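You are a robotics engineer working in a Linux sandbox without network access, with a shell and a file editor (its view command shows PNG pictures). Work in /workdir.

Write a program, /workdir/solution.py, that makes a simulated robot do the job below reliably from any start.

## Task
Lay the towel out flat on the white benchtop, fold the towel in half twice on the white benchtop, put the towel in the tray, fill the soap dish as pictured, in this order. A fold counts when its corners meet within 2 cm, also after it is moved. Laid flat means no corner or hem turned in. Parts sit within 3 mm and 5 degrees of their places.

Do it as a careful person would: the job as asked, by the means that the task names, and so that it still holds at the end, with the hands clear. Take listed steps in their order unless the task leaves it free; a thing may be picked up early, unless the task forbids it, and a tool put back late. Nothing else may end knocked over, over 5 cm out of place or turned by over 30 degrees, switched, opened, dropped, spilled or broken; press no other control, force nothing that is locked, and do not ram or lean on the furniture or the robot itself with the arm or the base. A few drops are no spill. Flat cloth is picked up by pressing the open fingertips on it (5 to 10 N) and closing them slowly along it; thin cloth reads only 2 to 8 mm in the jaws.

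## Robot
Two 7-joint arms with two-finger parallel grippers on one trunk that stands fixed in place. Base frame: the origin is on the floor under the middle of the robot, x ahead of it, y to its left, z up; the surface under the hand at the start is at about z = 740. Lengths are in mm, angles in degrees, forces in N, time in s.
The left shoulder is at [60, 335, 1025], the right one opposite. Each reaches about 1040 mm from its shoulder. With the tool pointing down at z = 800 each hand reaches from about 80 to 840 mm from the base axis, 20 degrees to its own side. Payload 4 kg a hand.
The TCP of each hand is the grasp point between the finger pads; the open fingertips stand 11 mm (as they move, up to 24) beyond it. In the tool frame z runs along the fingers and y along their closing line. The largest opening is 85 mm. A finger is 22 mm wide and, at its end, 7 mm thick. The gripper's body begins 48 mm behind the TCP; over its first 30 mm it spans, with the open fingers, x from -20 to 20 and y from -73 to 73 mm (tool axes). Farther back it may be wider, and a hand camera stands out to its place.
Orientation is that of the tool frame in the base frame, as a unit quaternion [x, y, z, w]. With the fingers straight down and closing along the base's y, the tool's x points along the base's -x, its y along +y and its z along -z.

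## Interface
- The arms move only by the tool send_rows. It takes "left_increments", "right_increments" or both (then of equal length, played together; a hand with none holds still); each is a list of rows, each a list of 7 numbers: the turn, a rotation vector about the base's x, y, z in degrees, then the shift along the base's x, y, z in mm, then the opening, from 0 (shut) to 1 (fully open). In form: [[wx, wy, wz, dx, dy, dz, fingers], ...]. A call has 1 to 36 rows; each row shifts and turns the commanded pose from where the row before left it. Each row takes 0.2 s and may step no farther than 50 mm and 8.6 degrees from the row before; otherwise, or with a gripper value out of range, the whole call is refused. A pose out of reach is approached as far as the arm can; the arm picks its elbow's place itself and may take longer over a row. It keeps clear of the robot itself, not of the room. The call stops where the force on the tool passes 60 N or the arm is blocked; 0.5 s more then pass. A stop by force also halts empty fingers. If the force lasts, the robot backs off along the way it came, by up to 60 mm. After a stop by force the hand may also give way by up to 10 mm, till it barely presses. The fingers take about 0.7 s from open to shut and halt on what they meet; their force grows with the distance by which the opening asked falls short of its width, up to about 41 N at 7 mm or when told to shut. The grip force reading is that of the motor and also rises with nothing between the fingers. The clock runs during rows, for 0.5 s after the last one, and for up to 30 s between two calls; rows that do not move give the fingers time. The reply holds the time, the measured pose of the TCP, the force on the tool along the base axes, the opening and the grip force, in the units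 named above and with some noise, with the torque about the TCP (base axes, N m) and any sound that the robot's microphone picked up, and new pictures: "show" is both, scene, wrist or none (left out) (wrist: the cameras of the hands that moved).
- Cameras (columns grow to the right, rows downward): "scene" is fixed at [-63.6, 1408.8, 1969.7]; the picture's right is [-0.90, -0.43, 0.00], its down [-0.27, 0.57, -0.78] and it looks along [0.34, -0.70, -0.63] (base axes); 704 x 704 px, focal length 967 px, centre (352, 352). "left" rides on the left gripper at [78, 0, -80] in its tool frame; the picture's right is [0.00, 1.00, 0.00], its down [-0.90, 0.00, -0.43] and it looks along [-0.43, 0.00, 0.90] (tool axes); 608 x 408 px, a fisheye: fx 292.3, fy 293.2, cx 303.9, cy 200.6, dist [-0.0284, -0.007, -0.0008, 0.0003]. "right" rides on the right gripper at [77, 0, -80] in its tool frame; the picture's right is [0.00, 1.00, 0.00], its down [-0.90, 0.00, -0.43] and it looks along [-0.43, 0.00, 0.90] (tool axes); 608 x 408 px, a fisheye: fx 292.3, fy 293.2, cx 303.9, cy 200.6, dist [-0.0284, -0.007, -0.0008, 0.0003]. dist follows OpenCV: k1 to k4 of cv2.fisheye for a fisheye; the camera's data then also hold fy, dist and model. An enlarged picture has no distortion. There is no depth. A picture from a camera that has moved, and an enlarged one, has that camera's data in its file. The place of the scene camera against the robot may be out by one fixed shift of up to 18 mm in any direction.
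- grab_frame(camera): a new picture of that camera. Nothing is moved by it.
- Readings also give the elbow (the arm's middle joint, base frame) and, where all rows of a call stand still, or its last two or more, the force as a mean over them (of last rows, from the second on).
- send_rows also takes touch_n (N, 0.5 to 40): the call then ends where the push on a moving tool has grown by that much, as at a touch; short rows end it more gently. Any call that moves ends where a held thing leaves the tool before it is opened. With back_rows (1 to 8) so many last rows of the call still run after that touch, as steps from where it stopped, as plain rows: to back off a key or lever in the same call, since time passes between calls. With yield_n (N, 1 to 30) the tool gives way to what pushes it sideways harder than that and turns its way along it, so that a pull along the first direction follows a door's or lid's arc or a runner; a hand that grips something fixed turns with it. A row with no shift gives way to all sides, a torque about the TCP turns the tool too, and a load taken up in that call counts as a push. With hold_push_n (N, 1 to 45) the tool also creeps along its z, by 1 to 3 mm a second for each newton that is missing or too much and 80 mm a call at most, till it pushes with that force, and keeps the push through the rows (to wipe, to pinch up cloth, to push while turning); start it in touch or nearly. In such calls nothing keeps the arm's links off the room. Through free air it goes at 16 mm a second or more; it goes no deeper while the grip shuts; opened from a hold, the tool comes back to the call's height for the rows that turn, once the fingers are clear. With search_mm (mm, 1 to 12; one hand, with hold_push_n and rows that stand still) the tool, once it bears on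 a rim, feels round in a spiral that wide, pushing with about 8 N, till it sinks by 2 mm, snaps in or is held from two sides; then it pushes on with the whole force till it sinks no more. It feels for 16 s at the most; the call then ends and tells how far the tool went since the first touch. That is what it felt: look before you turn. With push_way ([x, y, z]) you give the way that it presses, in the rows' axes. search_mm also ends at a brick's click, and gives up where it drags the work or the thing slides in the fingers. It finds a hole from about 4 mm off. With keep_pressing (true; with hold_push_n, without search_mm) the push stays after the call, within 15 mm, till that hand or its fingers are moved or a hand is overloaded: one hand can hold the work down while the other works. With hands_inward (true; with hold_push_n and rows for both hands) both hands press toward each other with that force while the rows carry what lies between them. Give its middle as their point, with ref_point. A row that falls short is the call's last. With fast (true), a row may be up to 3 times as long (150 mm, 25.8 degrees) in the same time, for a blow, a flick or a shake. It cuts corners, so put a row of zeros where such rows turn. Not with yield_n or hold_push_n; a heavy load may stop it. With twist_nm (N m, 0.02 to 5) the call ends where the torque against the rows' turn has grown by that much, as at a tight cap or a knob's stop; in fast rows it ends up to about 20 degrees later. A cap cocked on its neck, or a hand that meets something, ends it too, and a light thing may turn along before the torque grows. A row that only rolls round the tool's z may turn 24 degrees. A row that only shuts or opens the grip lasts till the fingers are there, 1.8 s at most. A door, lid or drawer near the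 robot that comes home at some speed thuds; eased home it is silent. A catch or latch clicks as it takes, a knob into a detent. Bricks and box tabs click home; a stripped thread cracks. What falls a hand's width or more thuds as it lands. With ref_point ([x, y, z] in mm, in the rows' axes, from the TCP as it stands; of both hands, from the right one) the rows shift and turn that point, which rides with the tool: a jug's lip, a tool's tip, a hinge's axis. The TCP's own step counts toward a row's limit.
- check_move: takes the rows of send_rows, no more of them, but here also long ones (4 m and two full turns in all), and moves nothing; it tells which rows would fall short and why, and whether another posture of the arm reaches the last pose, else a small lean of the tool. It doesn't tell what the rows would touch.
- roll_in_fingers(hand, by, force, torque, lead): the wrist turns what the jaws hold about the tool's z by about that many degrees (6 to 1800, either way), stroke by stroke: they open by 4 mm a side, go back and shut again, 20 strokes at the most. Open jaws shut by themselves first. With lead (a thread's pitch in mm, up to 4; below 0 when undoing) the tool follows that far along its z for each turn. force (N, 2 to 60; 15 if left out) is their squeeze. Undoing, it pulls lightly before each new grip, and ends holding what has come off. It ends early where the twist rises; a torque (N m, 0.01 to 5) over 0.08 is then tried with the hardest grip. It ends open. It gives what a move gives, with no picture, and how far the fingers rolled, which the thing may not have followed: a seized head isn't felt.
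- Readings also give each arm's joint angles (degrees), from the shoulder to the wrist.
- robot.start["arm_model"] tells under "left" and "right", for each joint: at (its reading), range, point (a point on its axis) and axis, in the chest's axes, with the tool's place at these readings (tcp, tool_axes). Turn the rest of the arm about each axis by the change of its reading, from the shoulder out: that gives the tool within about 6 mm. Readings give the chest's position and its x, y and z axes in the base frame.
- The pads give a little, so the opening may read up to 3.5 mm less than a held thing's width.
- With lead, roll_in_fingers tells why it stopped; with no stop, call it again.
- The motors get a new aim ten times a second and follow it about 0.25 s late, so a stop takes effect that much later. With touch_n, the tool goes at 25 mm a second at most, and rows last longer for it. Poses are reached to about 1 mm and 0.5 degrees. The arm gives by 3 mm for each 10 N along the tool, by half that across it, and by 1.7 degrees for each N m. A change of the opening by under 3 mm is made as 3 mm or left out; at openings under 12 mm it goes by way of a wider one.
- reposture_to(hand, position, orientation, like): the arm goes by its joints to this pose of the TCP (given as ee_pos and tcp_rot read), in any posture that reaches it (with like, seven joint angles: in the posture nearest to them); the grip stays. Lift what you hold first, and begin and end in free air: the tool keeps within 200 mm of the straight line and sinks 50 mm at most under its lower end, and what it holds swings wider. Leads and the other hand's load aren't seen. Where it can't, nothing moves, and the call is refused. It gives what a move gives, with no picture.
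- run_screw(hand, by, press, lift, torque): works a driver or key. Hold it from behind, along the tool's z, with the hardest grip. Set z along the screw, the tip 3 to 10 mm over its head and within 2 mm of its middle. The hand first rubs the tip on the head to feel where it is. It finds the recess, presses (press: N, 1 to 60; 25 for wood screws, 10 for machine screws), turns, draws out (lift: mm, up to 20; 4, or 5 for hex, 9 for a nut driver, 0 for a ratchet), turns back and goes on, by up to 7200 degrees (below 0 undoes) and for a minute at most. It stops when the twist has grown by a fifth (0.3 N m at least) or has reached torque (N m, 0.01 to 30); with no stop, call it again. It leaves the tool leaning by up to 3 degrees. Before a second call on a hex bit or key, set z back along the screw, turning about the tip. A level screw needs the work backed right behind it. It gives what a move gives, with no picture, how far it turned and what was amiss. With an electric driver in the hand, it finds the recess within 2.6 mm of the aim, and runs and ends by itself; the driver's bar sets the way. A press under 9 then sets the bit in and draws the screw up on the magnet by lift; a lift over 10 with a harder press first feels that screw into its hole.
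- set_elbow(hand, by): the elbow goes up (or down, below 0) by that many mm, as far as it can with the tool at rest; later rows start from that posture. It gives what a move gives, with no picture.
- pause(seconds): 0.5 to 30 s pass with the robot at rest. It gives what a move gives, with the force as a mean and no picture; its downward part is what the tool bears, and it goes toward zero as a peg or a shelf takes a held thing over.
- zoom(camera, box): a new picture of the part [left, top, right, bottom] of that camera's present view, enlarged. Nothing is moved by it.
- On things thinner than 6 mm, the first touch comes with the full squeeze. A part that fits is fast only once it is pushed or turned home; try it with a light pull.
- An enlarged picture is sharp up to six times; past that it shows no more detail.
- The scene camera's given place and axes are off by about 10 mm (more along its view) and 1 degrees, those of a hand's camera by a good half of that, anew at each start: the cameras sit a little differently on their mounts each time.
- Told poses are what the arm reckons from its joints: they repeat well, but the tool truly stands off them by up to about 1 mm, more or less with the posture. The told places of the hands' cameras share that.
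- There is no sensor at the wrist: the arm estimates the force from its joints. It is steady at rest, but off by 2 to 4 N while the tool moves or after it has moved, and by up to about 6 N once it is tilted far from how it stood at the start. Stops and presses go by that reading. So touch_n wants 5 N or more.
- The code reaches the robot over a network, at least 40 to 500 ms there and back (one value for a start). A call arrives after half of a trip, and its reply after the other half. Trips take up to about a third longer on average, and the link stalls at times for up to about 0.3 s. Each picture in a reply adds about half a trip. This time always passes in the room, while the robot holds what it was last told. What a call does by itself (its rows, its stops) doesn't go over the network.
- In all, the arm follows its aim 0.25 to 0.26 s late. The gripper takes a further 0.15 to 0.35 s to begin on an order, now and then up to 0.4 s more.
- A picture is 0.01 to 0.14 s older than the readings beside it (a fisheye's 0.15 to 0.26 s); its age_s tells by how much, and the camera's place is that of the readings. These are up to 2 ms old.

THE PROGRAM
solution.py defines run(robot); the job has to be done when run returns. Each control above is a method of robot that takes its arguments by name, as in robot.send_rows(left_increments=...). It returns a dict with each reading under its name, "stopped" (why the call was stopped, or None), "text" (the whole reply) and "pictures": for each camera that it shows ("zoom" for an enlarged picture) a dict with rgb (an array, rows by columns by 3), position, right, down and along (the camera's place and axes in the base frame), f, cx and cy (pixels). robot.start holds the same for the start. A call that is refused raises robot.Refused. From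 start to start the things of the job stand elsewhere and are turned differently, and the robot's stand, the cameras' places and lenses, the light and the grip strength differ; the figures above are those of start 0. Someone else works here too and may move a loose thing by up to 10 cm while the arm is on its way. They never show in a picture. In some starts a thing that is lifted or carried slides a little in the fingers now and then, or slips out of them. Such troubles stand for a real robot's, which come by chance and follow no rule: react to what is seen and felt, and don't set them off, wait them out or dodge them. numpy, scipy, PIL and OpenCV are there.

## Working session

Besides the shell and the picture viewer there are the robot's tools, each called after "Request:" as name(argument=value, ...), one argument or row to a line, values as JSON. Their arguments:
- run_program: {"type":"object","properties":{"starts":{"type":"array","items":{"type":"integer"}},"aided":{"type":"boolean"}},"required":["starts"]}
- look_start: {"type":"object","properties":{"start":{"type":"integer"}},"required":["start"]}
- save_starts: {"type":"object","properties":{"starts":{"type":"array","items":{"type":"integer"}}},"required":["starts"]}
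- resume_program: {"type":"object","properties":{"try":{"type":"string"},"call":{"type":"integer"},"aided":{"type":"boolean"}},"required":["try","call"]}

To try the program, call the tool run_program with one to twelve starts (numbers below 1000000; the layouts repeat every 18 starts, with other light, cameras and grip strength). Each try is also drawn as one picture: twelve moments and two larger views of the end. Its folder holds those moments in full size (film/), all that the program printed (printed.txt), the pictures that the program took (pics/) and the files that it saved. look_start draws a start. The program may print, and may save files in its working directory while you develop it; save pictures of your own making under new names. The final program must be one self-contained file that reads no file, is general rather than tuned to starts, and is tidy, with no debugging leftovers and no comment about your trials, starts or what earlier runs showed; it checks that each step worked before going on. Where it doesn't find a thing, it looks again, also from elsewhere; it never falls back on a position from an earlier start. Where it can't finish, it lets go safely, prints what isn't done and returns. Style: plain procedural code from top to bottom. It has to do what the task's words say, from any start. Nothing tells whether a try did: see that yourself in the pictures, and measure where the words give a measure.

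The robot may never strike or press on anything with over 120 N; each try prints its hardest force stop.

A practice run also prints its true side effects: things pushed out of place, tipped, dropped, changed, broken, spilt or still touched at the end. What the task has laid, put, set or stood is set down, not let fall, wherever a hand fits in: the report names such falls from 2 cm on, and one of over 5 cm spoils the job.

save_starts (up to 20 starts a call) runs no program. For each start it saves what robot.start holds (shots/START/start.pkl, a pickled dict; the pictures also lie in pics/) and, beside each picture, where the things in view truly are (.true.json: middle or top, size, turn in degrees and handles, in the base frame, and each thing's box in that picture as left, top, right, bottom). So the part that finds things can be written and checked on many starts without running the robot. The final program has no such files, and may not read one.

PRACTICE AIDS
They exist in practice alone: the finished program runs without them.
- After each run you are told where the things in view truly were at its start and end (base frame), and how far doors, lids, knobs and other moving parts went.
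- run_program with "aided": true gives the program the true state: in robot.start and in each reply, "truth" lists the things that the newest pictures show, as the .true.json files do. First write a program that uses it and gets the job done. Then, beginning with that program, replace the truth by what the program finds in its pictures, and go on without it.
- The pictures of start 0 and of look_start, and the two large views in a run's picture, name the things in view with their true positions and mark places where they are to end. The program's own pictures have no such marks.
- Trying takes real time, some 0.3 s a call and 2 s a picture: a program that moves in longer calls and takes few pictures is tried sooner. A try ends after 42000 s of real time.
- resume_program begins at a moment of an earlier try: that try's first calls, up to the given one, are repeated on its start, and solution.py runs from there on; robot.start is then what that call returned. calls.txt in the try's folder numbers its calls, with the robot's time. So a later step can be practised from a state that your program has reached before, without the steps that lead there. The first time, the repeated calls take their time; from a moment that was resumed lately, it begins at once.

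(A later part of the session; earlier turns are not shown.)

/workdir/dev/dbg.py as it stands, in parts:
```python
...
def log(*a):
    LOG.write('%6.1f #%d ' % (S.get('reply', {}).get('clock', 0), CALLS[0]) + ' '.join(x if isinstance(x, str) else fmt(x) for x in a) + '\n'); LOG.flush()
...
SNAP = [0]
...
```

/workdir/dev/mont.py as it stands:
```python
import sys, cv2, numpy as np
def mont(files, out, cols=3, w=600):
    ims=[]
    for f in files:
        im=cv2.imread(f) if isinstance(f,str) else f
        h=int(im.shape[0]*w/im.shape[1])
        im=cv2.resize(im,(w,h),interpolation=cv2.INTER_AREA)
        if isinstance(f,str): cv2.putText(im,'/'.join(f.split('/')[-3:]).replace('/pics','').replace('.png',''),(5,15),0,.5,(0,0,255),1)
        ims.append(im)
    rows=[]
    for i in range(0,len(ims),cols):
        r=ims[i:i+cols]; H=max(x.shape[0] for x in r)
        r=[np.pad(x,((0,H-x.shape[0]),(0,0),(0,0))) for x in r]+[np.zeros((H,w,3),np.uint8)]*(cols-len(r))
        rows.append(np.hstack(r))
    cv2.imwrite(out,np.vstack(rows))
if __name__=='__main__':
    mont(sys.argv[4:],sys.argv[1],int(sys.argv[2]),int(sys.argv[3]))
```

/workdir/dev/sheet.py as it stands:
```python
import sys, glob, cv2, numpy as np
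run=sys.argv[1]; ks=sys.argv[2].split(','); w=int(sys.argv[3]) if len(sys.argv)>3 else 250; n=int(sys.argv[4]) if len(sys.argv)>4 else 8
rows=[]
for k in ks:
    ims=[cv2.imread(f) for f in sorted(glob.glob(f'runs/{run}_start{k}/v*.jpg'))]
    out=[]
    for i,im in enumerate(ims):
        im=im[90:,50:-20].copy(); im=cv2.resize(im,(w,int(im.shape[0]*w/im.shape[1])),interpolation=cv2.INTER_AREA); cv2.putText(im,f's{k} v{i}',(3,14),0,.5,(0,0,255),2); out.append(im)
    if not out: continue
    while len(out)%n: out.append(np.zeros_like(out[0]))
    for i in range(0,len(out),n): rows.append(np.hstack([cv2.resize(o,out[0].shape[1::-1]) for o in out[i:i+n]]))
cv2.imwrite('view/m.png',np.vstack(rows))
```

Request:
run_program(
  starts=[4,5,6,7,9,11,12,13,14,15,16,17],
  aided=true,
)

```text
start 4: the program ran to its end; ended at 484 s after 215 calls; force stops 0; side effects: none; picture: runs/011_start4/film.png
truly, at the start (base frame, mm): towel middle [469.0, 37.0, 762.0], its own corners [[564.0, 60.0, 743.0], [471.0, -60.0, 743.0], [497.0, -56.0, 761.0], [462.0, 155.0, 743.0]], 27% lying open; white benchtop top [650.0, 10.0, 740.0], turned -90.0 degrees; wash tray top [570.0, 315.0, 746.0], turned -97.0 degrees; soap dish middle [462.0, -431.0, 765.0], turned -179.0 degrees; drain grid middle [423.0, -299.0, 746.0], turned -110.0 degrees; loofah pad middle [412.0, -194.0, 745.0], turned -118.0 degrees; round soap middle [337.0, -400.0, 748.0], turned -180.0 degrees; dish lid middle [516.0, -206.0, 754.0], turned -80.0 degrees; peel carton middle [500.0, -660.0, 749.0], turned -100.0 degrees; rosewater carton middle [590.0, -665.0, 749.0], turned -86.0 degrees; turmeric carton middle [400.0, -665.0, 749.0], turned -82.0 degrees; soap leaflet middle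 [764.0, -229.0, 873.0], turned -107.0 degrees; tray middle [570.0, 315.0, 754.0], turned -97.0 degrees
truly, at the end (base frame, mm): towel middle [591.0, 294.0, 764.0], its own corners [[642.0, 202.0, 749.0], [686.0, 207.0, 749.0], [689.0, 353.0, 749.0], [621.0, 339.0, 749.0]], 29% lying open; white benchtop top [650.0, 10.0, 740.0], turned -90.0 degrees; wash tray top [570.0, 315.0, 746.0], turned -97.0 degrees; soap dish middle [462.0, -431.0, 765.0], turned -178.0 degrees; drain grid middle [462.0, -431.0, 751.0], turned -108.0 degrees; loofah pad middle [521.0, -376.0, 745.0], turned -118.0 degrees; round soap middle [337.0, -400.0, 748.0], turned -180.0 degrees; dish lid middle [377.0, -473.0, 754.0], turned -79.0 degrees; soap leaflet middle [766.0, -229.0, 873.0], turned -106.0 degrees
truly, parts that move: gift box left front ear turns from 90 (shut) to 0 (open) degrees: -0 at the start, -0 to -0 on the way, -0 at the end; gift box left side turns from 90 (shut) to 0 (open) degrees: -0 at the start, -0 to -0 on the way, -0 at the end; gift box left back ear turns from 90 (shut) to 0 (open) degrees: 0 at the start, 0 to 0 on the way, 0 at the end; gift box left lid wing turns from 90 (shut) to 0 (open) degrees: 0 at the start, 0 to 0 on the way, 0 at the end; gift box front wall turns from 90 (shut) to 0 (open) degrees: -0 at the start, -0 to -0 on the way, -0 at the end; gift box inner wall turns from 90 (shut) to 0 (open) degrees: 0 at the start, 0 to 0 on the way, 0 at the end
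FLAT 6
GiveUp('not found: lid')

start 5: the program ran to its end; ended at 500 s after 251 calls; force stops 0; side effects: none; picture: runs/011_start5/film.png
truly, at the start (base frame, mm): towel middle [444.0, 3.0, 761.0], its own corners [[529.0, 51.0, 743.0], [480.0, -93.0, 743.0], [486.0, -85.0, 765.0], [405.0, 118.0, 743.0]], 28% lying open; white benchtop top [600.0, -40.0, 740.0], turned -90.0 degrees; wash tray top [413.0, 274.0, 746.0], turned -105.0 degrees; soap dish middle [549.0, -282.0, 765.0], turned 89.0 degrees; drain grid middle [359.0, -417.0, 746.0], turned 43.0 degrees; loofah pad middle [379.0, -518.0, 745.0], turned 179.0 degrees; round soap middle [430.0, -201.0, 748.0], turned -87.0 degrees; dish lid middle [588.0, -427.0, 754.0], turned 133.0 degrees; tray middle [413.0, 274.0, 754.0], turned -105.0 degrees; soap leaflet middle [785.0, -239.0, 873.0], turned -83.0 degrees; rosewater carton middle [540.0, -715.0, 749.0], turned -86.0 degrees; peel carton middle [450.0, -710.0, 749.0], turned -100.0 degrees
truly, at the end (base frame, mm): towel middle [422.0, 275.0, 758.0], its own corners [[536.0, 302.0, 752.0], [545.0, 297.0, 760.0], [524.0, 341.0, 749.0], [517.0, 325.0, 750.0]], 28% lying open; white benchtop top [600.0, -40.0, 740.0], turned -90.0 degrees; wash tray top [413.0, 274.0, 746.0], turned -105.0 degrees; soap dish middle [548.0, -283.0, 765.0], turned 89.0 degrees; drain grid middle [548.0, -283.0, 751.0], turned 46.0 degrees; loofah pad middle [379.0, -518.0, 745.0], turned 179.0 degrees; round soap middle [333.0, -435.0, 748.0], turned -87.0 degrees; dish lid middle [588.0, -427.0, 754.0], turned 133.0 degrees; cooler shelf middle [495.0, 755.0, 756.0], turned -90.0 degrees; shelf rest middle [495.0, 755.0,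 746.0], turned -90.0 degrees; funnel middle [450.0, 835.0, 755.0], turned -90.0 degrees
truly, parts that move: gift box left side turns from 90 (shut) to 0 (open) degrees: -0 at the start, -0 to -0 on the way, -0 at the end; gift box left back ear turns from 90 (shut) to 0 (open) degrees: 0 at the start, 0 to 0 on the way, 0 at the end; gift box left lid wing turns from 90 (shut) to 0 (open) degrees: 0 at the start, 0 to 0 on the way, 0 at the end; gift box left front ear turns from 90 (shut) to 0 (open) degrees: -0 at the start, -0 to -0 on the way, -0 at the end
FLAT 8
GiveUp('not found: lid')

start 6: the program ran to its end; ended at 769 s after 318 calls; force stops 0; side effects: none; picture: runs/011_start6/film.png
truly, at the start (base frame, mm): towel middle [628.0, 61.0, 761.0], its own corners [[719.0, 104.0, 743.0], [655.0, -36.0, 743.0], [632.0, -87.0, 785.0], [596.0, 184.0, 743.0]], 32% lying open; white benchtop top [750.0, 10.0, 740.0], turned -90.0 degrees; wash tray top [618.0, 335.0, 746.0], turned -121.0 degrees; soap dish middle [649.0, -324.0, 765.0], turned 170.0 degrees; drain grid middle [617.0, -443.0, 746.0], turned 100.0 degrees; loofah pad middle [568.0, -223.0, 745.0], turned 173.0 degrees; round soap middle [499.0, -304.0, 748.0], turned 53.0 degrees; dish lid middle [769.0, -369.0, 754.0], turned 18.0 degrees; tray middle [618.0, 335.0, 754.0], turned -121.0 degrees
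truly, at the end (base frame, mm): towel middle [497.0, -3.0, 752.0], its own corners [[444.0, -230.0, 748.0], [513.0, 80.0, 743.0], [586.0, 177.0, 749.0], [582.0, 4.0, 745.0]], 37% lying open; white benchtop top [750.0, 10.0, 740.0], turned -90.0 degrees; wash tray top [618.0, 335.0, 746.0], turned -121.0 degrees; soap dish middle [624.0, -338.0, 765.0], turned 168.0 degrees; drain grid middle [624.0, -338.0, 751.0], turned 97.0 degrees; loofah pad middle [418.0, -393.0, 745.0], turned 171.0 degrees; round soap middle [683.0, -394.0, 748.0], turned 53.0 degrees; dish lid middle [523.0, -425.0, 754.0], turned 14.0 degrees
truly, parts that move: gift box left front ear turns from 90 (shut) to 0 (open) degrees: -0 at the start, -0 to -0 on the way, -0 at the end; gift box left side turns from 90 (shut) to 0 (open) degrees: -0 at the start, -0 to -0 on the way, -0 at the end; gift box left back ear turns from 90 (shut) to 0 (open) degrees: 0 at the start, 0 to 0 on the way, 0 at the end; gift box inner wall turns from 90 (shut) to 0 (open) degrees: 0 at the start, 0 to 0 on the way, 0 at the end; gift box wall top turns from 90 (shut) to 0 (open) degrees: -0 at the start, -0 to -0 on the way, -0 at the end; gift box left lid wing turns from 90 (shut) to 0 (open) degrees: 0 at the start, 0 to 0 on the way, 0 at the end
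GiveUp('the towel does not lie flat')
GiveUp('not found: grid, lid')

start 7: the program ran to its end; ended at 376 s after 191 calls; force stops 0; side effects: none; picture: runs/011_start7/film.png
truly, at the start (base frame, mm): towel middle [538.0, 117.0, 762.0], its own corners [[626.0, 158.0, 743.0], [564.0, 17.0, 743.0], [577.0, 29.0, 763.0], [507.0, 236.0, 743.0]], 28% lying open; white benchtop top [750.0, 60.0, 740.0], turned -90.0 degrees; wash tray top [700.0, 394.0, 746.0], turned -80.0 degrees; soap dish middle [433.0, -331.0, 765.0], turned -60.0 degrees; drain grid middle [525.0, -172.0, 746.0], turned 33.0 degrees; loofah pad middle [432.0, -90.0, 745.0], turned -179.0 degrees; round soap middle [586.0, -292.0, 748.0], turned -96.0 degrees; dish lid middle [808.0, -345.0, 754.0], turned 30.0 degrees; turmeric carton middle [500.0, -615.0, 749.0], turned -82.0 degrees; peel carton middle [600.0, -610.0, 749.0], turned -100.0 degrees; rosewater carton middle [690.0, -615.0, 749.0], turned -86.0 degrees
truly, at the end (base frame, mm): towel middle [708.0, 391.0, 758.0], its own corners [[758.0, 492.0, 753.0], [791.0, 467.0, 763.0], [808.0, 458.0, 754.0], [801.0, 470.0, 749.0]], 28% lying open; white benchtop top [750.0, 60.0, 740.0], turned -90.0 degrees; wash tray top [700.0, 394.0, 746.0], turned -80.0 degrees; soap dish middle [434.0, -331.0, 765.0], turned -60.0 degrees; drain grid middle [434.0, -331.0, 751.0], turned 29.0 degrees; loofah pad middle [539.0, -342.0, 745.0], turned -179.0 degrees; round soap middle [587.0, -423.0, 748.0], turned -96.0 degrees; dish lid middle [808.0, -345.0, 754.0], turned 30.0 degrees; soap leaflet middle [873.0, -28.0, 873.0], turned -82.0 degrees
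truly, parts that move: gift box left front ear turns from 90 (shut) to 0 (open) degrees: -0 at the start, -0 to -0 on the way, -0 at the end; gift box left side turns from 90 (shut) to 0 (open) degrees: -0 at the start, -0 to -0 on the way, -0 at the end; gift box left back ear turns from 90 (shut) to 0 (open) degrees: 0 at the start, 0 to 0 on the way, 0 at the end; gift box left lid wing turns from 90 (shut) to 0 (open) degrees: 0 at the start, 0 to 0 on the way, 0 at the end; gift box back wall turns from 90 (shut) to 0 (open) degrees: -0 at the start, -0 to -0 on the way, -0 at the end
FLAT 4
GiveUp('not found: lid')

start 9: the program ran to its end; ended at 636 s after 319 calls; force stops 0; side effects: none; picture: runs/011_start9/film.png
truly, at the start (base frame, mm): towel middle [532.0, 142.0, 761.0], its own corners [[627.0, 171.0, 743.0], [537.0, 48.0, 743.0], [541.0, 39.0, 777.0], [523.0, 261.0, 743.0]], 28% lying open; white benchtop top [750.0, 110.0, 740.0], turned -90.0 degrees; wash tray top [634.0, 455.0, 746.0], turned -117.0 degrees; soap dish middle [430.0, -136.0, 765.0], turned 78.0 degrees; drain grid middle [479.0, -2.0, 746.0], turned 132.0 degrees; loofah pad middle [734.0, -177.0, 745.0], turned -62.0 degrees; round soap middle [481.0, -236.0, 748.0], turned 29.0 degrees; dish lid middle [599.0, -231.0, 754.0], turned 110.0 degrees
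truly, at the end (base frame, mm): towel middle [637.0, 450.0, 758.0], its own corners [[758.0, 459.0, 754.0], [755.0, 470.0, 750.0], [733.0, 506.0, 749.0], [753.0, 467.0, 764.0]], 28% lying open; white benchtop top [750.0, 110.0, 740.0], turned -90.0 degrees; wash tray top [634.0, 455.0, 746.0], turned -117.0 degrees; soap dish middle [431.0, -135.0, 765.0], turned 78.0 degrees; drain grid middle [430.0, -135.0, 751.0], turned 128.0 degrees; loofah pad middle [683.0, -276.0, 745.0], turned -59.0 degrees; round soap middle [541.0, -372.0, 748.0], turned 30.0 degrees; dish lid middle [635.0, -372.0, 754.0], turned 110.0 degrees
truly, parts that move: gift box left front ear turns from 90 (shut) to 0 (open) degrees: -0 at the start, -0 to -0 on the way, -0 at the end; gift box left side turns from 90 (shut) to 0 (open) degrees: -0 at the start, -0 to -0 on the way, -0 at the end; gift box left back ear turns from 90 (shut) to 0 (open) degrees: 0 at the start, 0 to 0 on the way, 0 at the end; gift box inner wall turns from 90 (shut) to 0 (open) degrees: 0 at the start, 0 to 0 on the way, 0 at the end; gift box wall top turns from 90 (shut) to 0 (open) degrees: -0 at the start, -0 to -0 on the way, -0 at the end; gift box left lid wing turns from 90 (shut) to 0 (open) degrees: 0 at the start, 0 to 0 on the way, 0 at the end; gift box front wall turns from 90 (shut) to 0 (open) degrees: -0 at the start, -0 to -0 on the way, -0 at the end
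FLAT 8
GiveUp('not found: grid, lid')

start 11: the program ran to its end; ended at 510 s after 240 calls; force stops 0; side effects: none; picture: runs/011_start11/film.png
truly, at the start (base frame, mm): towel middle [555.0, 72.0, 761.0], its own corners [[643.0, 117.0, 743.0], [581.0, -25.0, 743.0], [592.0, -16.0, 764.0], [519.0, 190.0, 743.0]], 28% lying open; white benchtop top [700.0, 60.0, 740.0], turned -90.0 degrees; wash tray top [580.0, 362.0, 746.0], turned -74.0 degrees; soap dish middle [647.0, -149.0, 765.0], turned -49.0 degrees; drain grid middle [446.0, -382.0, 746.0], turned 83.0 degrees; loofah pad middle [646.0, -265.0, 745.0], turned -111.0 degrees; round soap middle [506.0, -307.0, 748.0], turned 96.0 degrees; dish lid middle [531.0, -204.0, 754.0], turned -37.0 degrees; tray middle [580.0, 362.0, 754.0], turned -74.0 degrees
truly, at the end (base frame, mm): towel middle [590.0, 366.0, 761.0], its own corners [[638.0, 440.0, 749.0], [681.0, 431.0, 759.0], [688.0, 439.0, 749.0], [664.0, 458.0, 751.0]], 27% lying open; white benchtop top [700.0, 60.0, 740.0], turned -90.0 degrees; wash tray top [580.0, 362.0, 746.0], turned -74.0 degrees; soap dish middle [648.0, -150.0, 765.0], turned 34.0 degrees; drain grid middle [648.0, -150.0, 751.0], turned 83.0 degrees; loofah pad middle [371.0, -421.0, 745.0], turned -110.0 degrees; round soap middle [531.0, -423.0, 748.0], turned 97.0 degrees; dish lid middle [573.0, -349.0, 754.0], turned -37.0 degrees
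truly, parts that move: gift box left front ear turns from 90 (shut) to 0 (open) degrees: -0 at the start, -0 to -0 on the way, -0 at the end; gift box left side turns from 90 (shut) to 0 (open) degrees: -0 at the start, -0 to -0 on the way, -0 at the end; gift box left back ear turns from 90 (shut) to 0 (open) degrees: 0 at the start, 0 to 0 on the way, 0 at the end; gift box left lid wing turns from 90 (shut) to 0 (open) degrees: 0 at the start, 0 to 0 on the way, 0 at the end; gift box front wall turns from 90 (shut) to 0 (open) degrees: -0 at the start, -0 to -0 on the way, -0 at the end; gift box inner wall turns from 90 (shut) to 0 (open) degrees: 0 at the start, 0 to 0 on the way, 0 at the end; gift box wall top turns from 90 (shut) to 0 (open) degrees: -0 at the start, -0 to -0 on the way, -0 at the end
FLAT 4
Mishap('the left hand did not get there: out of reach')
GiveUp('not found: grid')

start 12: the program ran to its end; ended at 394 s after 202 calls; force stops 0; side effects: none; picture: runs/011_start12/film.png
truly, at the start (base frame, mm): towel middle [452.0, -37.0, 761.0], its own corners [[543.0, 3.0, 743.0], [472.0, -133.0, 743.0], [492.0, -115.0, 763.0], [430.0, 74.0, 743.0]], 27% lying open; white benchtop top [700.0, -40.0, 740.0], turned -90.0 degrees; wash tray top [616.0, 239.0, 746.0], turned -107.0 degrees; soap dish middle [565.0, -353.0, 765.0], turned -92.0 degrees; drain grid middle [417.0, -298.0, 746.0], turned 141.0 degrees; loofah pad middle [659.0, -331.0, 745.0], turned 152.0 degrees; round soap middle [528.0, -477.0, 748.0], turned -158.0 degrees; dish lid middle [723.0, -461.0, 754.0], turned 82.0 degrees; turmeric carton middle [450.0, -715.0, 749.0], turned -82.0 degrees; tray middle [616.0, 239.0, 754.0], turned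 -107.0 degrees; peel carton middle [550.0, -710.0, 749.0], turned -100.0 degrees
truly, at the end (base frame, mm): towel middle [510.0, -151.0, 752.0], its own corners [[585.0, -251.0, 755.0], [582.0, -221.0, 743.0], [572.0, -246.0, 743.0], [577.0, -258.0, 748.0]], 27% lying open; white benchtop top [700.0, -40.0, 740.0], turned -90.0 degrees; wash tray top [616.0, 239.0, 746.0], turned -107.0 degrees; soap dish middle [631.0, -524.0, 765.0], turned -92.0 degrees; drain grid middle [631.0, -524.0, 751.0], turned 144.0 degrees; loofah pad middle [384.0, -476.0, 745.0], turned 154.0 degrees; round soap middle [528.0, -477.0, 748.0], turned -158.0 degrees; dish lid middle [723.0, -461.0, 754.0], turned 82.0 degrees
truly, parts that move: gift box left front ear turns from 90 (shut) to 0 (open) degrees: -0 at the start, -0 to -0 on the way, -0 at the end; gift box left side turns from 90 (shut) to 0 (open) degrees: -0 at the start, -0 to -0 on the way, -0 at the end; gift box left back ear turns from 90 (shut) to 0 (open) degrees: 0 at the start, 0 to 0 on the way, 0 at the end; gift box front wall turns from 90 (shut) to 0 (open) degrees: -0 at the start, -0 to -0 on the way, -0 at the end; gift box wall top turns from 90 (shut) to 0 (open) degrees: -0 at the start, -0 to -0 on the way, -0 at the end; gift box left lid wing turns from 90 (shut) to 0 (open) degrees: 0 at the start, 0 to 0 on the way, 0 at the end; gift box back wall turns from 90 (shut) to 0 (open) degrees: -0 at the start, -0 to -0 on the way, -0 at the end
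FLAT 5
Mishap('the left hand did not get there: out of reach')
GiveUp('not found: grid, lid')

start 13: the program ran to its end; ended at 451 s after 247 calls; force stops 0; side effects: none; picture: runs/011_start13/film.png
truly, at the start (base frame, mm): towel middle [513.0, -47.0, 761.0], its own corners [[615.0, -44.0, 743.0], [506.0, -147.0, 743.0], [466.0, -180.0, 783.0], [536.0, 63.0, 744.0]], 30% lying open; white benchtop top [700.0, -40.0, 740.0], turned -90.0 degrees; wash tray top [541.0, 256.0, 746.0], turned -120.0 degrees; soap dish middle [438.0, -444.0, 765.0], turned -171.0 degrees; drain grid middle [431.0, -280.0, 746.0], turned 147.0 degrees; loofah pad middle [658.0, -409.0, 745.0], turned -170.0 degrees; round soap middle [576.0, -505.0, 748.0], turned -55.0 degrees; dish lid middle [569.0, -374.0, 754.0], turned -171.0 degrees; tray middle [541.0, 256.0, 754.0], turned -120.0 degrees; turmeric carton middle [450.0, -715.0, 749.0], turned -82.0 degrees; peel carton middle [550.0, -710.0, 749.0], turned -100.0 degrees; rosewater carton middle [640.0, -715.0, 749.0], turned -86.0 degrees
truly, at the end (base frame, mm): towel middle [552.0, 251.0, 758.0], its own corners [[652.0, 299.0, 749.0], [674.0, 272.0, 760.0], [669.0, 263.0, 753.0], [664.0, 263.0, 749.0]], 28% lying open; white benchtop top [700.0, -40.0, 740.0], turned -90.0 degrees; wash tray top [541.0, 256.0, 746.0], turned -120.0 degrees; soap dish middle [437.0, -413.0, 765.0], turned -170.0 degrees; drain grid middle [438.0, -412.0, 751.0], turned 150.0 degrees; loofah pad middle [506.0, -466.0, 745.0], turned -169.0 degrees; round soap middle [576.0, -505.0, 748.0], turned -55.0 degrees; dish lid middle [370.0, -466.0, 754.0], turned -170.0 degrees
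truly, parts that move: gift box left front ear turns from 90 (shut) to 0 (open) degrees: -0 at the start, -0 to -0 on the way, -0 at the end; gift box left side turns from 90 (shut) to 0 (open) degrees: -0 at the start, -0 to -0 on the way, -0 at the end; gift box left back ear turns from 90 (shut) to 0 (open) degrees: 0 at the start, 0 to 0 on the way, 0 at the end; gift box front wall turns from 90 (shut) to 0 (open) degrees: -0 at the start, -0 to -0 on the way, -0 at the end; gift box wall top turns from 90 (shut) to 0 (open) degrees: -0 at the start, -0 to -0 on the way, -0 at the end; gift box left lid wing turns from 90 (shut) to 0 (open) degrees: 0 at the start, 0 to 0 on the way, 0 at the end; gift box inner wall turns from 90 (shut) to 0 (open) degrees: 0 at the start, 0 to 0 on the way, 0 at the end
FLAT 4
GiveUp('not found: grid, lid')

start 14: the program ran to its end; ended at 434 s after 213 calls; force stops 0; side effects: none; picture: runs/011_start14/film.png
truly, at the start (base frame, mm): towel middle [500.0, -15.0, 762.0], its own corners [[598.0, 1.0, 743.0], [500.0, -114.0, 743.0], [484.0, -141.0, 785.0], [499.0, 111.0, 743.0]], 30% lying open; white benchtop top [650.0, -90.0, 740.0], turned -90.0 degrees; wash tray top [566.0, 275.0, 746.0], turned -86.0 degrees; soap dish middle [521.0, -298.0, 765.0], turned 177.0 degrees; drain grid middle [405.0, -337.0, 746.0], turned -99.0 degrees; loofah pad middle [637.0, -530.0, 745.0], turned 81.0 degrees; round soap middle [374.0, -544.0, 748.0], turned 109.0 degrees; dish lid middle [542.0, -459.0, 754.0], turned 166.0 degrees; soap leaflet middle [776.0, -176.0, 873.0], turned -104.0 degrees; tray middle [566.0, 275.0, 754.0], turned -86.0 degrees
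truly, at the end (base frame, mm): towel middle [435.0, -103.0, 743.0], its own corners [[575.0, 100.0, 743.0], [578.0, -298.0, 743.0], [286.0, -295.0, 743.0], [286.0, 86.0, 746.0]], 98% lying open; white benchtop top [650.0, -90.0, 740.0], turned -90.0 degrees; wash tray top [566.0, 275.0, 746.0], turned -86.0 degrees; soap dish middle [525.0, -329.0, 767.0], turned 177.0 degrees; drain grid middle [525.0, -329.0, 753.0], turned -102.0 degrees; loofah pad middle [637.0, -530.0, 745.0], turned 81.0 degrees; round soap middle [374.0, -544.0, 748.0], turned 109.0 degrees; dish lid middle [542.0, -459.0, 754.0], turned 166.0 degrees; cooler shelf middle [545.0, 705.0, 756.0], turned -90.0 degrees; shelf rest middle [545.0, 705.0, 746.0], turned -90.0 degrees; funnel middle [500.0, 785.0, 755.0], turned -90.0 degrees; soap leaflet middle [776.0, -176.0, 873.0], turned -104.0 degrees
truly, parts that move: gift box left front ear turns from 90 (shut) to 0 (open) degrees: -0 at the start, -0 to -0 on the way, -0 at the end; gift box left side turns from 90 (shut) to 0 (open) degrees: -0 at the start, -0 to -0 on the way, -0 at the end; gift box inner wall turns from 90 (shut) to 0 (open) degrees: 0 at the start, 0 to 0 on the way, 0 at the end; gift box left back ear turns from 90 (shut) to 0 (open) degrees: 0 at the start, 0 to 0 on the way, 0 at the end
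GiveUp('the towel does not lie flat')
GiveUp('not found: lid')

start 15: the program ran to its end; ended at 432 s after 204 calls; force stops 0; side effects: none; picture: runs/011_start15/film.png
truly, at the start (base frame, mm): towel middle [554.0, 134.0, 761.0], its own corners [[653.0, 124.0, 743.0], [526.0, 45.0, 743.0], [516.0, 17.0, 783.0], [592.0, 250.0, 744.0]], 29% lying open; white benchtop top [700.0, 110.0, 740.0], turned -90.0 degrees; wash tray top [516.0, 447.0, 746.0], turned -73.0 degrees; soap dish middle [429.0, -36.0, 765.0], turned -179.0 degrees; drain grid middle [559.0, -90.0, 746.0], turned -152.0 degrees; loofah pad middle [473.0, -346.0, 745.0], turned 175.0 degrees; round soap middle [388.0, -227.0, 748.0], turned 175.0 degrees; dish lid middle [573.0, -288.0, 754.0], turned 75.0 degrees; tray middle [516.0, 447.0, 754.0], turned -73.0 degrees
truly, at the end (base frame, mm): towel middle [524.0, 437.0, 758.0], its own corners [[561.0, 546.0, 749.0], [617.0, 502.0, 759.0], [621.0, 515.0, 755.0], [608.0, 526.0, 755.0]], 30% lying open; white benchtop top [700.0, 110.0, 740.0], turned -90.0 degrees; wash tray top [516.0, 447.0, 746.0], turned -73.0 degrees; soap dish middle [430.0, -36.0, 765.0], turned -180.0 degrees; drain grid middle [430.0, -35.0, 751.0], turned -152.0 degrees; loofah pad middle [473.0, -346.0, 745.0], turned 175.0 degrees; round soap middle [411.0, -275.0, 748.0], turned 174.0 degrees; dish lid middle [573.0, -288.0, 754.0], turned 75.0 degrees; tray middle [516.0, 447.0, 754.0], turned -73.0 degrees
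truly, parts that move: gift box left front ear turns from 90 (shut) to 0 (open) degrees: -0 at the start, -0 to -0 on the way, -0 at the end; gift box left side turns from 90 (shut) to 0 (open) degrees: -0 at the start, -0 to -0 on the way, -0 at the end; gift box left back ear turns from 90 (shut) to 0 (open) degrees: 0 at the start, 0 to 0 on the way, 0 at the end; gift box front wall turns from 90 (shut) to 0 (open) degrees: -0 at the start, -0 to -0 on the way, -0 at the end; gift box left lid wing turns from 90 (shut) to 0 (open) degrees: 0 at the start, 0 to 0 on the way, 0 at the end; gift box inner wall turns from 90 (shut) to 0 (open) degrees: 0 at the start, 0 to 0 on the way, 0 at the end; gift box wall top turns from 90 (shut) to 0 (open) degrees: -0 at the start, -0 to -0 on the way, -0 at the end
FLAT 4
GiveUp('not found: grid, lid')

start 16: the program ran to its end; ended at 756 s after 327 calls; force stops 0; side effects: none; picture: runs/011_start16/film.png
truly, at the start (base frame, mm): towel middle [355.0, 68.0, 762.0], its own corners [[437.0, 123.0, 743.0], [402.0, -24.0, 743.0], [411.0, -4.0, 760.0], [305.0, 181.0, 743.0]], 28% lying open; white benchtop top [600.0, 60.0, 740.0], turned -90.0 degrees; wash tray top [441.0, 365.0, 746.0], turned -66.0 degrees; soap dish middle [412.0, -161.0, 765.0], turned 91.0 degrees; drain grid middle [294.0, -119.0, 746.0], turned -5.0 degrees; loofah pad middle [546.0, -254.0, 745.0], turned -119.0 degrees; round soap middle [285.0, -390.0, 748.0], turned 116.0 degrees; dish lid middle [418.0, -336.0, 754.0], turned 129.0 degrees; peel carton middle [450.0, -610.0, 749.0], turned -100.0 degrees; rosewater carton middle [540.0, -615.0, 749.0], turned -86.0 degrees; soap leaflet middle [762.0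, -140.0, 873.0], turned -75.0 degrees; turmeric carton middle [350.0, -615.0, 749.0], turned -82.0 degrees; tray middle [441.0, 365.0, 754.0], turned -66.0 degrees
truly, at the end (base frame, mm): towel middle [453.0, 358.0, 758.0], its own corners [[492.0, 463.0, 753.0], [534.0, 439.0, 762.0], [540.0, 442.0, 755.0], [530.0, 452.0, 756.0]], 28% lying open; white benchtop top [600.0, 60.0, 740.0], turned -90.0 degrees; wash tray top [441.0, 365.0, 746.0], turned -66.0 degrees; soap dish middle [413.0, -161.0, 765.0], turned 91.0 degrees; drain grid middle [413.0, -160.0, 751.0], turned -6.0 degrees; loofah pad middle [534.0, -359.0, 745.0], turned -119.0 degrees; round soap middle [285.0, -390.0, 748.0], turned 116.0 degrees; dish lid middle [356.0, -365.0, 754.0], turned 127.0 degrees; tray middle [441.0, 365.0, 754.0], turned -66.0 degrees
truly, parts that move: gift box left front ear turns from 90 (shut) to 0 (open) degrees: -0 at the start, -0 to -0 on the way, -0 at the end; gift box left side turns from 90 (shut) to 0 (open) degrees: -0 at the start, -0 to -0 on the way, -0 at the end; gift box inner wall turns from 90 (shut) to 0 (open) degrees: 0 at the start, 0 to 0 on the way, 0 at the end; gift box wall top turns from 90 (shut) to 0 (open) degrees: -0 at the start, -0 to -0 on the way, -0 at the end; gift box left back ear turns from 90 (shut) to 0 (open) degrees: 0 at the start, 0 to 0 on the way, 0 at the end; gift box left lid wing turns from 90 (shut) to 0 (open) degrees: 0 at the start, 0 to 0 on the way, 0 at the end; gift box front wall turns from 90 (shut) to 0 (open) degrees: -0 at the start, -0 to -0 on the way, -0 at the end
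FLAT 13
GiveUp('not found: grid, lid')

start 17: the program ran to its end; ended at 721 s after 280 calls; force stops 0; side effects: none; picture: runs/011_start17/film.png
truly, at the start (base frame, mm): towel middle [511.0, -21.0, 762.0], its own corners [[604.0, -2.0, 743.0], [508.0, -119.0, 743.0], [527.0, -109.0, 768.0], [504.0, 101.0, 743.0]], 27% lying open; white benchtop top [700.0, -40.0, 740.0], turned -90.0 degrees; wash tray top [556.0, 227.0, 746.0], turned -98.0 degrees; soap dish middle [552.0, -419.0, 765.0], turned 120.0 degrees; drain grid middle [394.0, -473.0, 746.0], turned 96.0 degrees; loofah pad middle [511.0, -222.0, 745.0], turned 170.0 degrees; round soap middle [435.0, -361.0, 748.0], turned 43.0 degrees; dish lid middle [703.0, -454.0, 754.0], turned 166.0 degrees; tray middle [556.0, 227.0, 754.0], turned -98.0 degrees
truly, at the end (base frame, mm): towel middle [487.0, -158.0, 746.0], its own corners [[558.0, -348.0, 750.0], [555.0, 37.0, 749.0], [550.0, 36.0, 743.0], [552.0, -352.0, 746.0]], 50% lying open; white benchtop top [700.0, -40.0, 740.0], turned -90.0 degrees; wash tray top [556.0, 227.0, 746.0], turned -98.0 degrees; soap dish middle [542.0, -411.0, 765.0], turned 120.0 degrees; drain grid middle [542.0, -410.0, 751.0], turned 107.0 degrees; loofah pad middle [615.0, -459.0, 745.0], turned 170.0 degrees; round soap middle [479.0, -458.0, 748.0], turned 40.0 degrees; dish lid middle [703.0, -454.0, 754.0], turned 166.0 degrees
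truly, parts that move: gift box left front ear turns from 90 (shut) to 0 (open) degrees: -0 at the start, -0 to -0 on the way, -0 at the end; gift box left side turns from 90 (shut) to 0 (open) degrees: -0 at the start, -0 to -0 on the way, -0 at the end; gift box left back ear turns from 90 (shut) to 0 (open) degrees: 0 at the start, 0 to 0 on the way, 0 at the end; gift box left lid wing turns from 90 (shut) to 0 (open) degrees: 0 at the start, 0 to 0 on the way, 0 at the end
FLAT 13
Mishap('the left hand does not hold the towel')
GiveUp('not found: grid, lid')
```

```bash
cd /workdir; python dev/sheet.py 011 4,5,7,9,11,12,13,14,15 200 10; cat > dev/corn.py <<'E'
import sys,re,glob,numpy as np
for f in sorted(glob.glob(f'runs/{sys.argv[1]}_start*/log.txt'),key=lambda f:int(re.findall(r'start(\d+)',f)[0])):
    L=open(f).read().split('\n'); out=[]; stage=None
    for l in L:
        m=re.search(r'> (fold_lengthwise|fold_across|put_in_tray)',l)
        if m: stage=m.group(1); out.append('| '+stage[-6:])
        if stage and ' pinch ' in l: out.append('w'+'/'.join(w for w in re.findall(r' w([\d.]+) ',l) if float(w)<60))
        m=re.search(r'(SNAP \d+ release|VIEW \d+ size (\S+) gap (\S+) true) (\(\(.*?\)\)) ([\d.]+)',l)
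        if m and stage and (m.group(2) or stage=='put_in_tray'):
            C=np.array(eval(m.group(4)))[:,:2]; D=np.linalg.norm(C[:,None]-C[None],axis=2)
            if stage=='fold_lengthwise': d=np.sort(D+np.eye(4)*999,axis=1)[:,0]; out.append('%s %s'%(sorted(set(d.round().astype(int).tolist())),m.group(2)))
            elif m.group(2): out.append('max%d %s'%(D.max(),m.group(2)))
            if m.group(2): stage=None
    print(re.findall(r'start(\d+)',f)[0],' '.join(out))
E
python dev/corn.py 011
```

```text
4 | thwise w4.0/6.4 w [12, 41] (165,403) | across w6.0 w max117 (201,236) | n_tray w7.2 w max158 (187,256)
5 | thwise w4.1/4.3 w [5, 7] (154,402) | across w8.1 w max27 (162,213) | n_tray w11.1 w max48 (178,238)
6 
7 | thwise w4.1/4.1 w [5, 9] (155,403) | across w8.4 w max51 (177,216) | n_tray w8.4 w max60 (176,230)
9 | thwise w4.1/4.1 w [14] (163,397) | across w8.3 w max42 (157,220) | n_tray w9.2 w max53 (169,224)
11 | thwise w4.0/4.4 w [3, 5] (157,400) | across w7.6 w max38 (167,214) | n_tray w9.6 w
12 | thwise w5.6/5.9 w [8, 14] (153,408) | across w8.0 w
13 | thwise w4.4/4.4 w [12, 13] (163,400) | across w9.5 w max53 (178,219) | n_tray w8.5 w max39 (169,224)
14 
15 | thwise w6.0/6.0 w [7, 9] (155,407) | across w8.4 w max46 (173,215) | n_tray w7.6 w max71 (190,226)
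16 | thwise w6.0/6.0 w [9] (156,400) | across w8.4 w max63 (182,218) | n_tray w9.6 w max52 (184,224)
17 | thwise w3.9/5.7 w [5, 7] (158,402) | across w0.0
```

View /workdir/view/m.png

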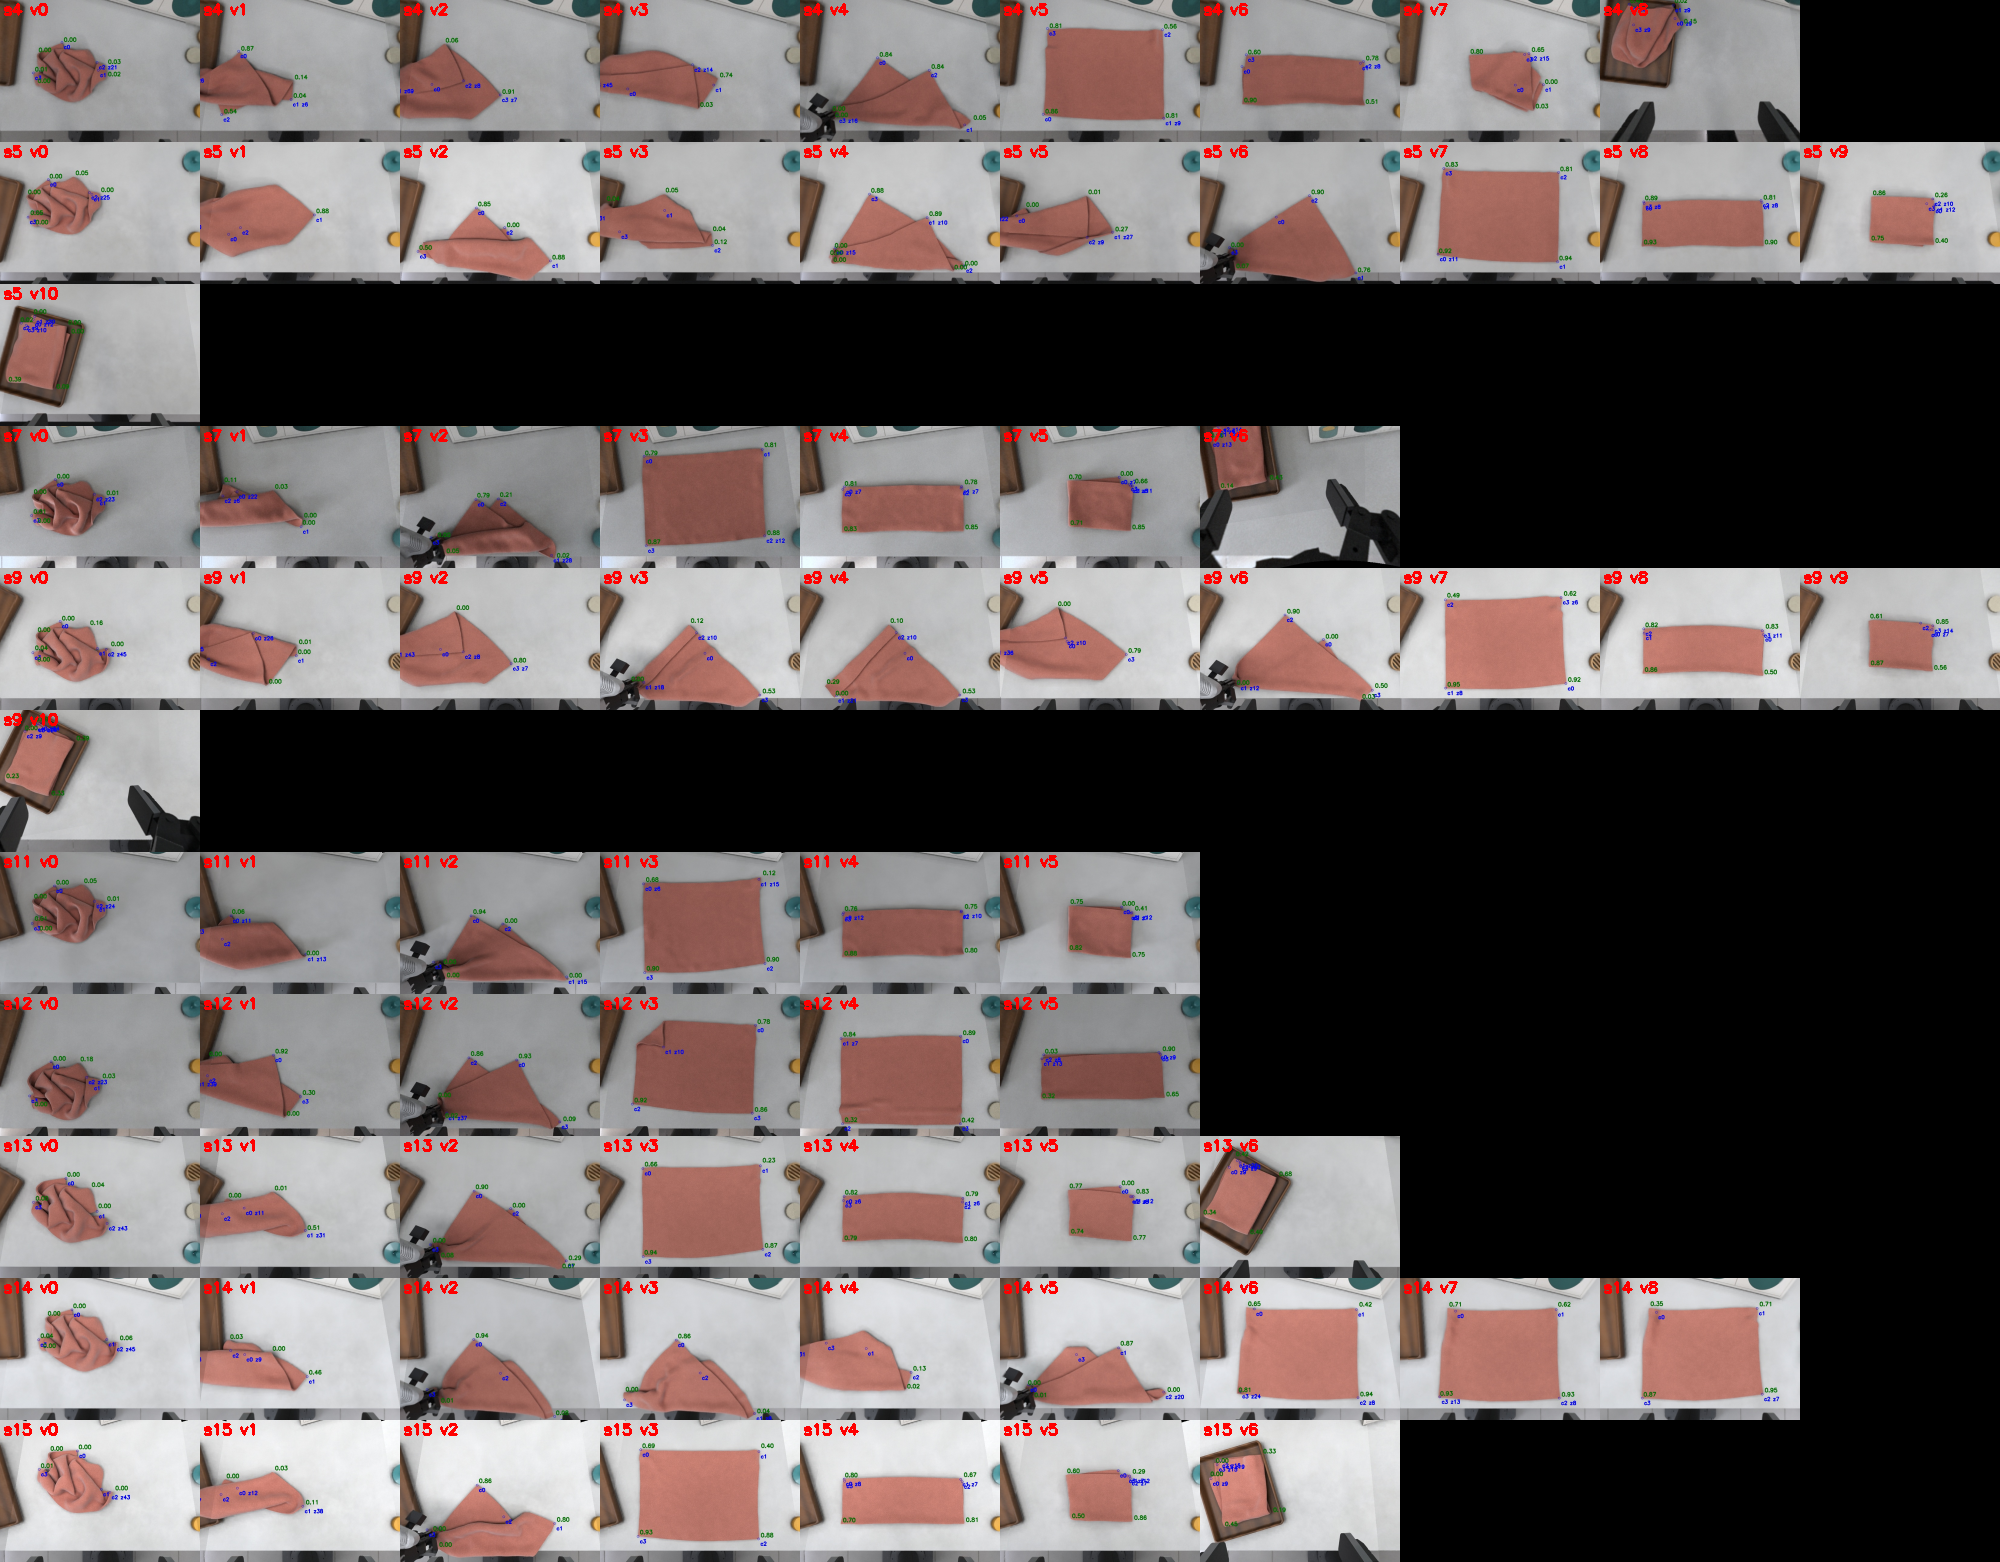

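```bash
cd /workdir && python dev/mont.py view/m.png 5 400 runs/011_start7/s*.jpg; for k in 7 13 16 5; do echo s$k; grep "SNAP\|VIEW" runs/011_start$k/log.txt | tail -13 | cut -c8-150 | grep -v "pinch"; done
```

```text
s7
#101 VIEW 4 size (155,403) gap 9.1 true ((602,194,747),(603,-193,747),(598,-191,743),(594,199,744)) 0.51 (((456,-199),0.85),((605,-197),0.78),(
#108 SNAP 6 carry ((617,21.0,798),(595,-27.0,787),(594,8.0,781),(597,17.0,778)) 0.07
#110 SNAP 7 carry ((637,-97.0,797),(617,-142,781),(613,-110,778),(617,-99.0,778)) 0.08
#112 SNAP 8 carry ((633,-48.0,747),(605,-92.0,752),(605,-87.0,747),(611,-82.0,743)) 0.27
#115 SNAP 9 release ((634,-53.0,747),(605,-96.0,751),(605,-91.0,746),(611,-86.0,743)) 0.28
#118 VIEW 5 size (177,216) gap 25.6 true ((634,-53.0,747),(605,-96.0,751),(605,-91.0,746),(611,-86.0,743)) 0.28 (((456,-89.8),0.85),((608,-99.1
#125 SNAP 11 carry ((603,39.0,810),(608,-47.0,810),(605,-16.0,794),(603,7.0,791)) 0.09
#127 SNAP 12 carry ((772,427,765),(844,457,780),(843,455,761),(832,470,765)) 0.12
#129 SNAP 13 carry ((752,490,753),(785,466,763),(802,457,754),(796,469,749)) 0.27
#132 SNAP 14 release ((758,492,753),(791,467,763),(808,458,754),(801,470,749)) 0.28
#135 VIEW 6 size (176,230) gap 26.3 true ((758,492,753),(791,467,763),(808,458,754),(801,470,749)) 0.28 (((621,305),0.43),((822,332),0.56),((59
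s13
#137 VIEW 4 size (163,400) gap 15.0 true ((555,28.0,746),(549,-364,746),(537,-363,743),(542,30.0,743)) 0.51 (((402,-363),0.80),((551,-368),0.79
#144 SNAP 6 carry ((570,-152,797),(549,-183,784),(538,-173,778),(544,-164,778)) 0.07
#146 SNAP 7 carry ((584,-258,799),(588,-311,795),(578,-307,784),(579,-298,781)) 0.08
#148 SNAP 8 carry ((587,-218,745),(556,-261,752),(554,-256,748),(555,-252,743)) 0.27
#151 SNAP 9 release ((588,-223,744),(556,-266,752),(554,-261,748),(555,-257,743)) 0.28
#154 VIEW 5 size (178,219) gap 26.1 true ((588,-223,744),(556,-266,752),(554,-261,748),(555,-257,743)) 0.28 (((407,-260),0.77),((559,-270),0.83
#161 SNAP 11 carry ((593,-196,809),(576,-210,802),(569,-205,791),(572,-198,788)) 0.08
#163 SNAP 12 carry ((641,291,780),(703,262,785),(689,254,768),(685,261,766)) 0.08
#165 SNAP 13 carry ((648,301,749),(670,273,760),(665,265,753),(660,265,749)) 0.27
#168 SNAP 14 release ((652,299,749),(674,272,760),(669,263,753),(664,263,749)) 0.28
#171 VIEW 6 size (169,224) gap 12.5 true ((652,299,749),(674,272,760),(669,263,753),(664,263,749)) 0.28 (((425,236),0.49),((618,141),0.68),((68
s16
#213 VIEW 13 size (156,400) gap 10.4 true ((455,142,747),(455,-244,746),(448,-249,743),(446,142,743)) 0.52 (((309,-251),0.88),((457,-247),0.74)
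#220 SNAP 6 carry ((476,-43.0,802),(445,-67.0,788),(443,-62.0,779),(449,-59.0,783)) 0.07
#222 SNAP 7 carry ((488,-151,796),(458,-185,780),(456,-177,770),(462,-167,774)) 0.09
#224 SNAP 8 carry ((487,-92.0,747),(452,-144,753),(452,-142,748),(458,-131,747)) 0.28
#227 SNAP 9 release ((488,-101,747),(452,-153,753),(452,-151,748),(458,-140,747)) 0.28
#230 VIEW 14 size (182,218) gap 32.8 true ((488,-101,747),(452,-153,753),(452,-151,748),(458,-140,747)) 0.28 (((305,-143),0.85),((454,-156),0.6
#237 SNAP 11 carry ((472,-34.0,811),(443,-93.0,800),(446,-89.0,789),(461,-71.0,792)) 0.08
#239 SNAP 12 carry ((514,471,774),(559,444,774),(553,451,771),(545,456,772)) 0.08
#241 SNAP 13 carry ((479,460,753),(521,438,762),(528,442,756),(517,450,757)) 0.27
#244 SNAP 14 release ((492,463,753),(534,439,762),(540,442,755),(530,452,756)) 0.28
#247 VIEW 15 size (184,224) gap 26.3 true ((492,463,753),(534,439,762),(540,442,755),(530,452,756)) 0.28 (((579,317),0.61))
s5
#144 VIEW 8 size (154,402) gap 7.8 true ((450,65.0,743),(454,-324,744),(460,-321,748),(455,66.0,748)) 0.51 (((310,-328),0.90),((458,-324),0.81)
#151 SNAP 6 carry ((422,-124,766),(428,-130,767),(444,-142,777),(428,-108,773)) 0.09
#153 SNAP 7 carry ((442,-243,761),(448,-248,762),(467,-264,775),(450,-229,771)) 0.10
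#155 SNAP 8 carry ((442,-223,746),(447,-227,753),(466,-220,750),(449,-201,743)) 0.26
#158 SNAP 9 release ((441,-231,745),(446,-235,752),(465,-228,750),(449,-208,743)) 0.27
#161 VIEW 9 size (162,213) gap 9.3 true ((441,-231,745),(446,-235,752),(465,-228,750),(449,-208,743)) 0.27 (((315,-230),0.40),((466,-229),0.26)
#168 SNAP 11 carry ((444,-150,785),(438,-156,782),(473,-149,820),(450,-130,788)) 0.07
#170 SNAP 12 carry ((543,311,764),(561,301,771),(527,325,791),(482,304,759)) 0.11
#172 SNAP 13 carry ((529,303,753),(538,299,761),(517,342,749),(510,326,750)) 0.28
#175 SNAP 14 release ((536,302,752),(545,297,760),(524,341,749),(517,325,750)) 0.28
#178 VIEW 10 size (178,238) gap 34.4 true ((536,302,752),(545,297,760),(524,341,749),(517,325,750)) 0.28 (((326,389),0.39))
```

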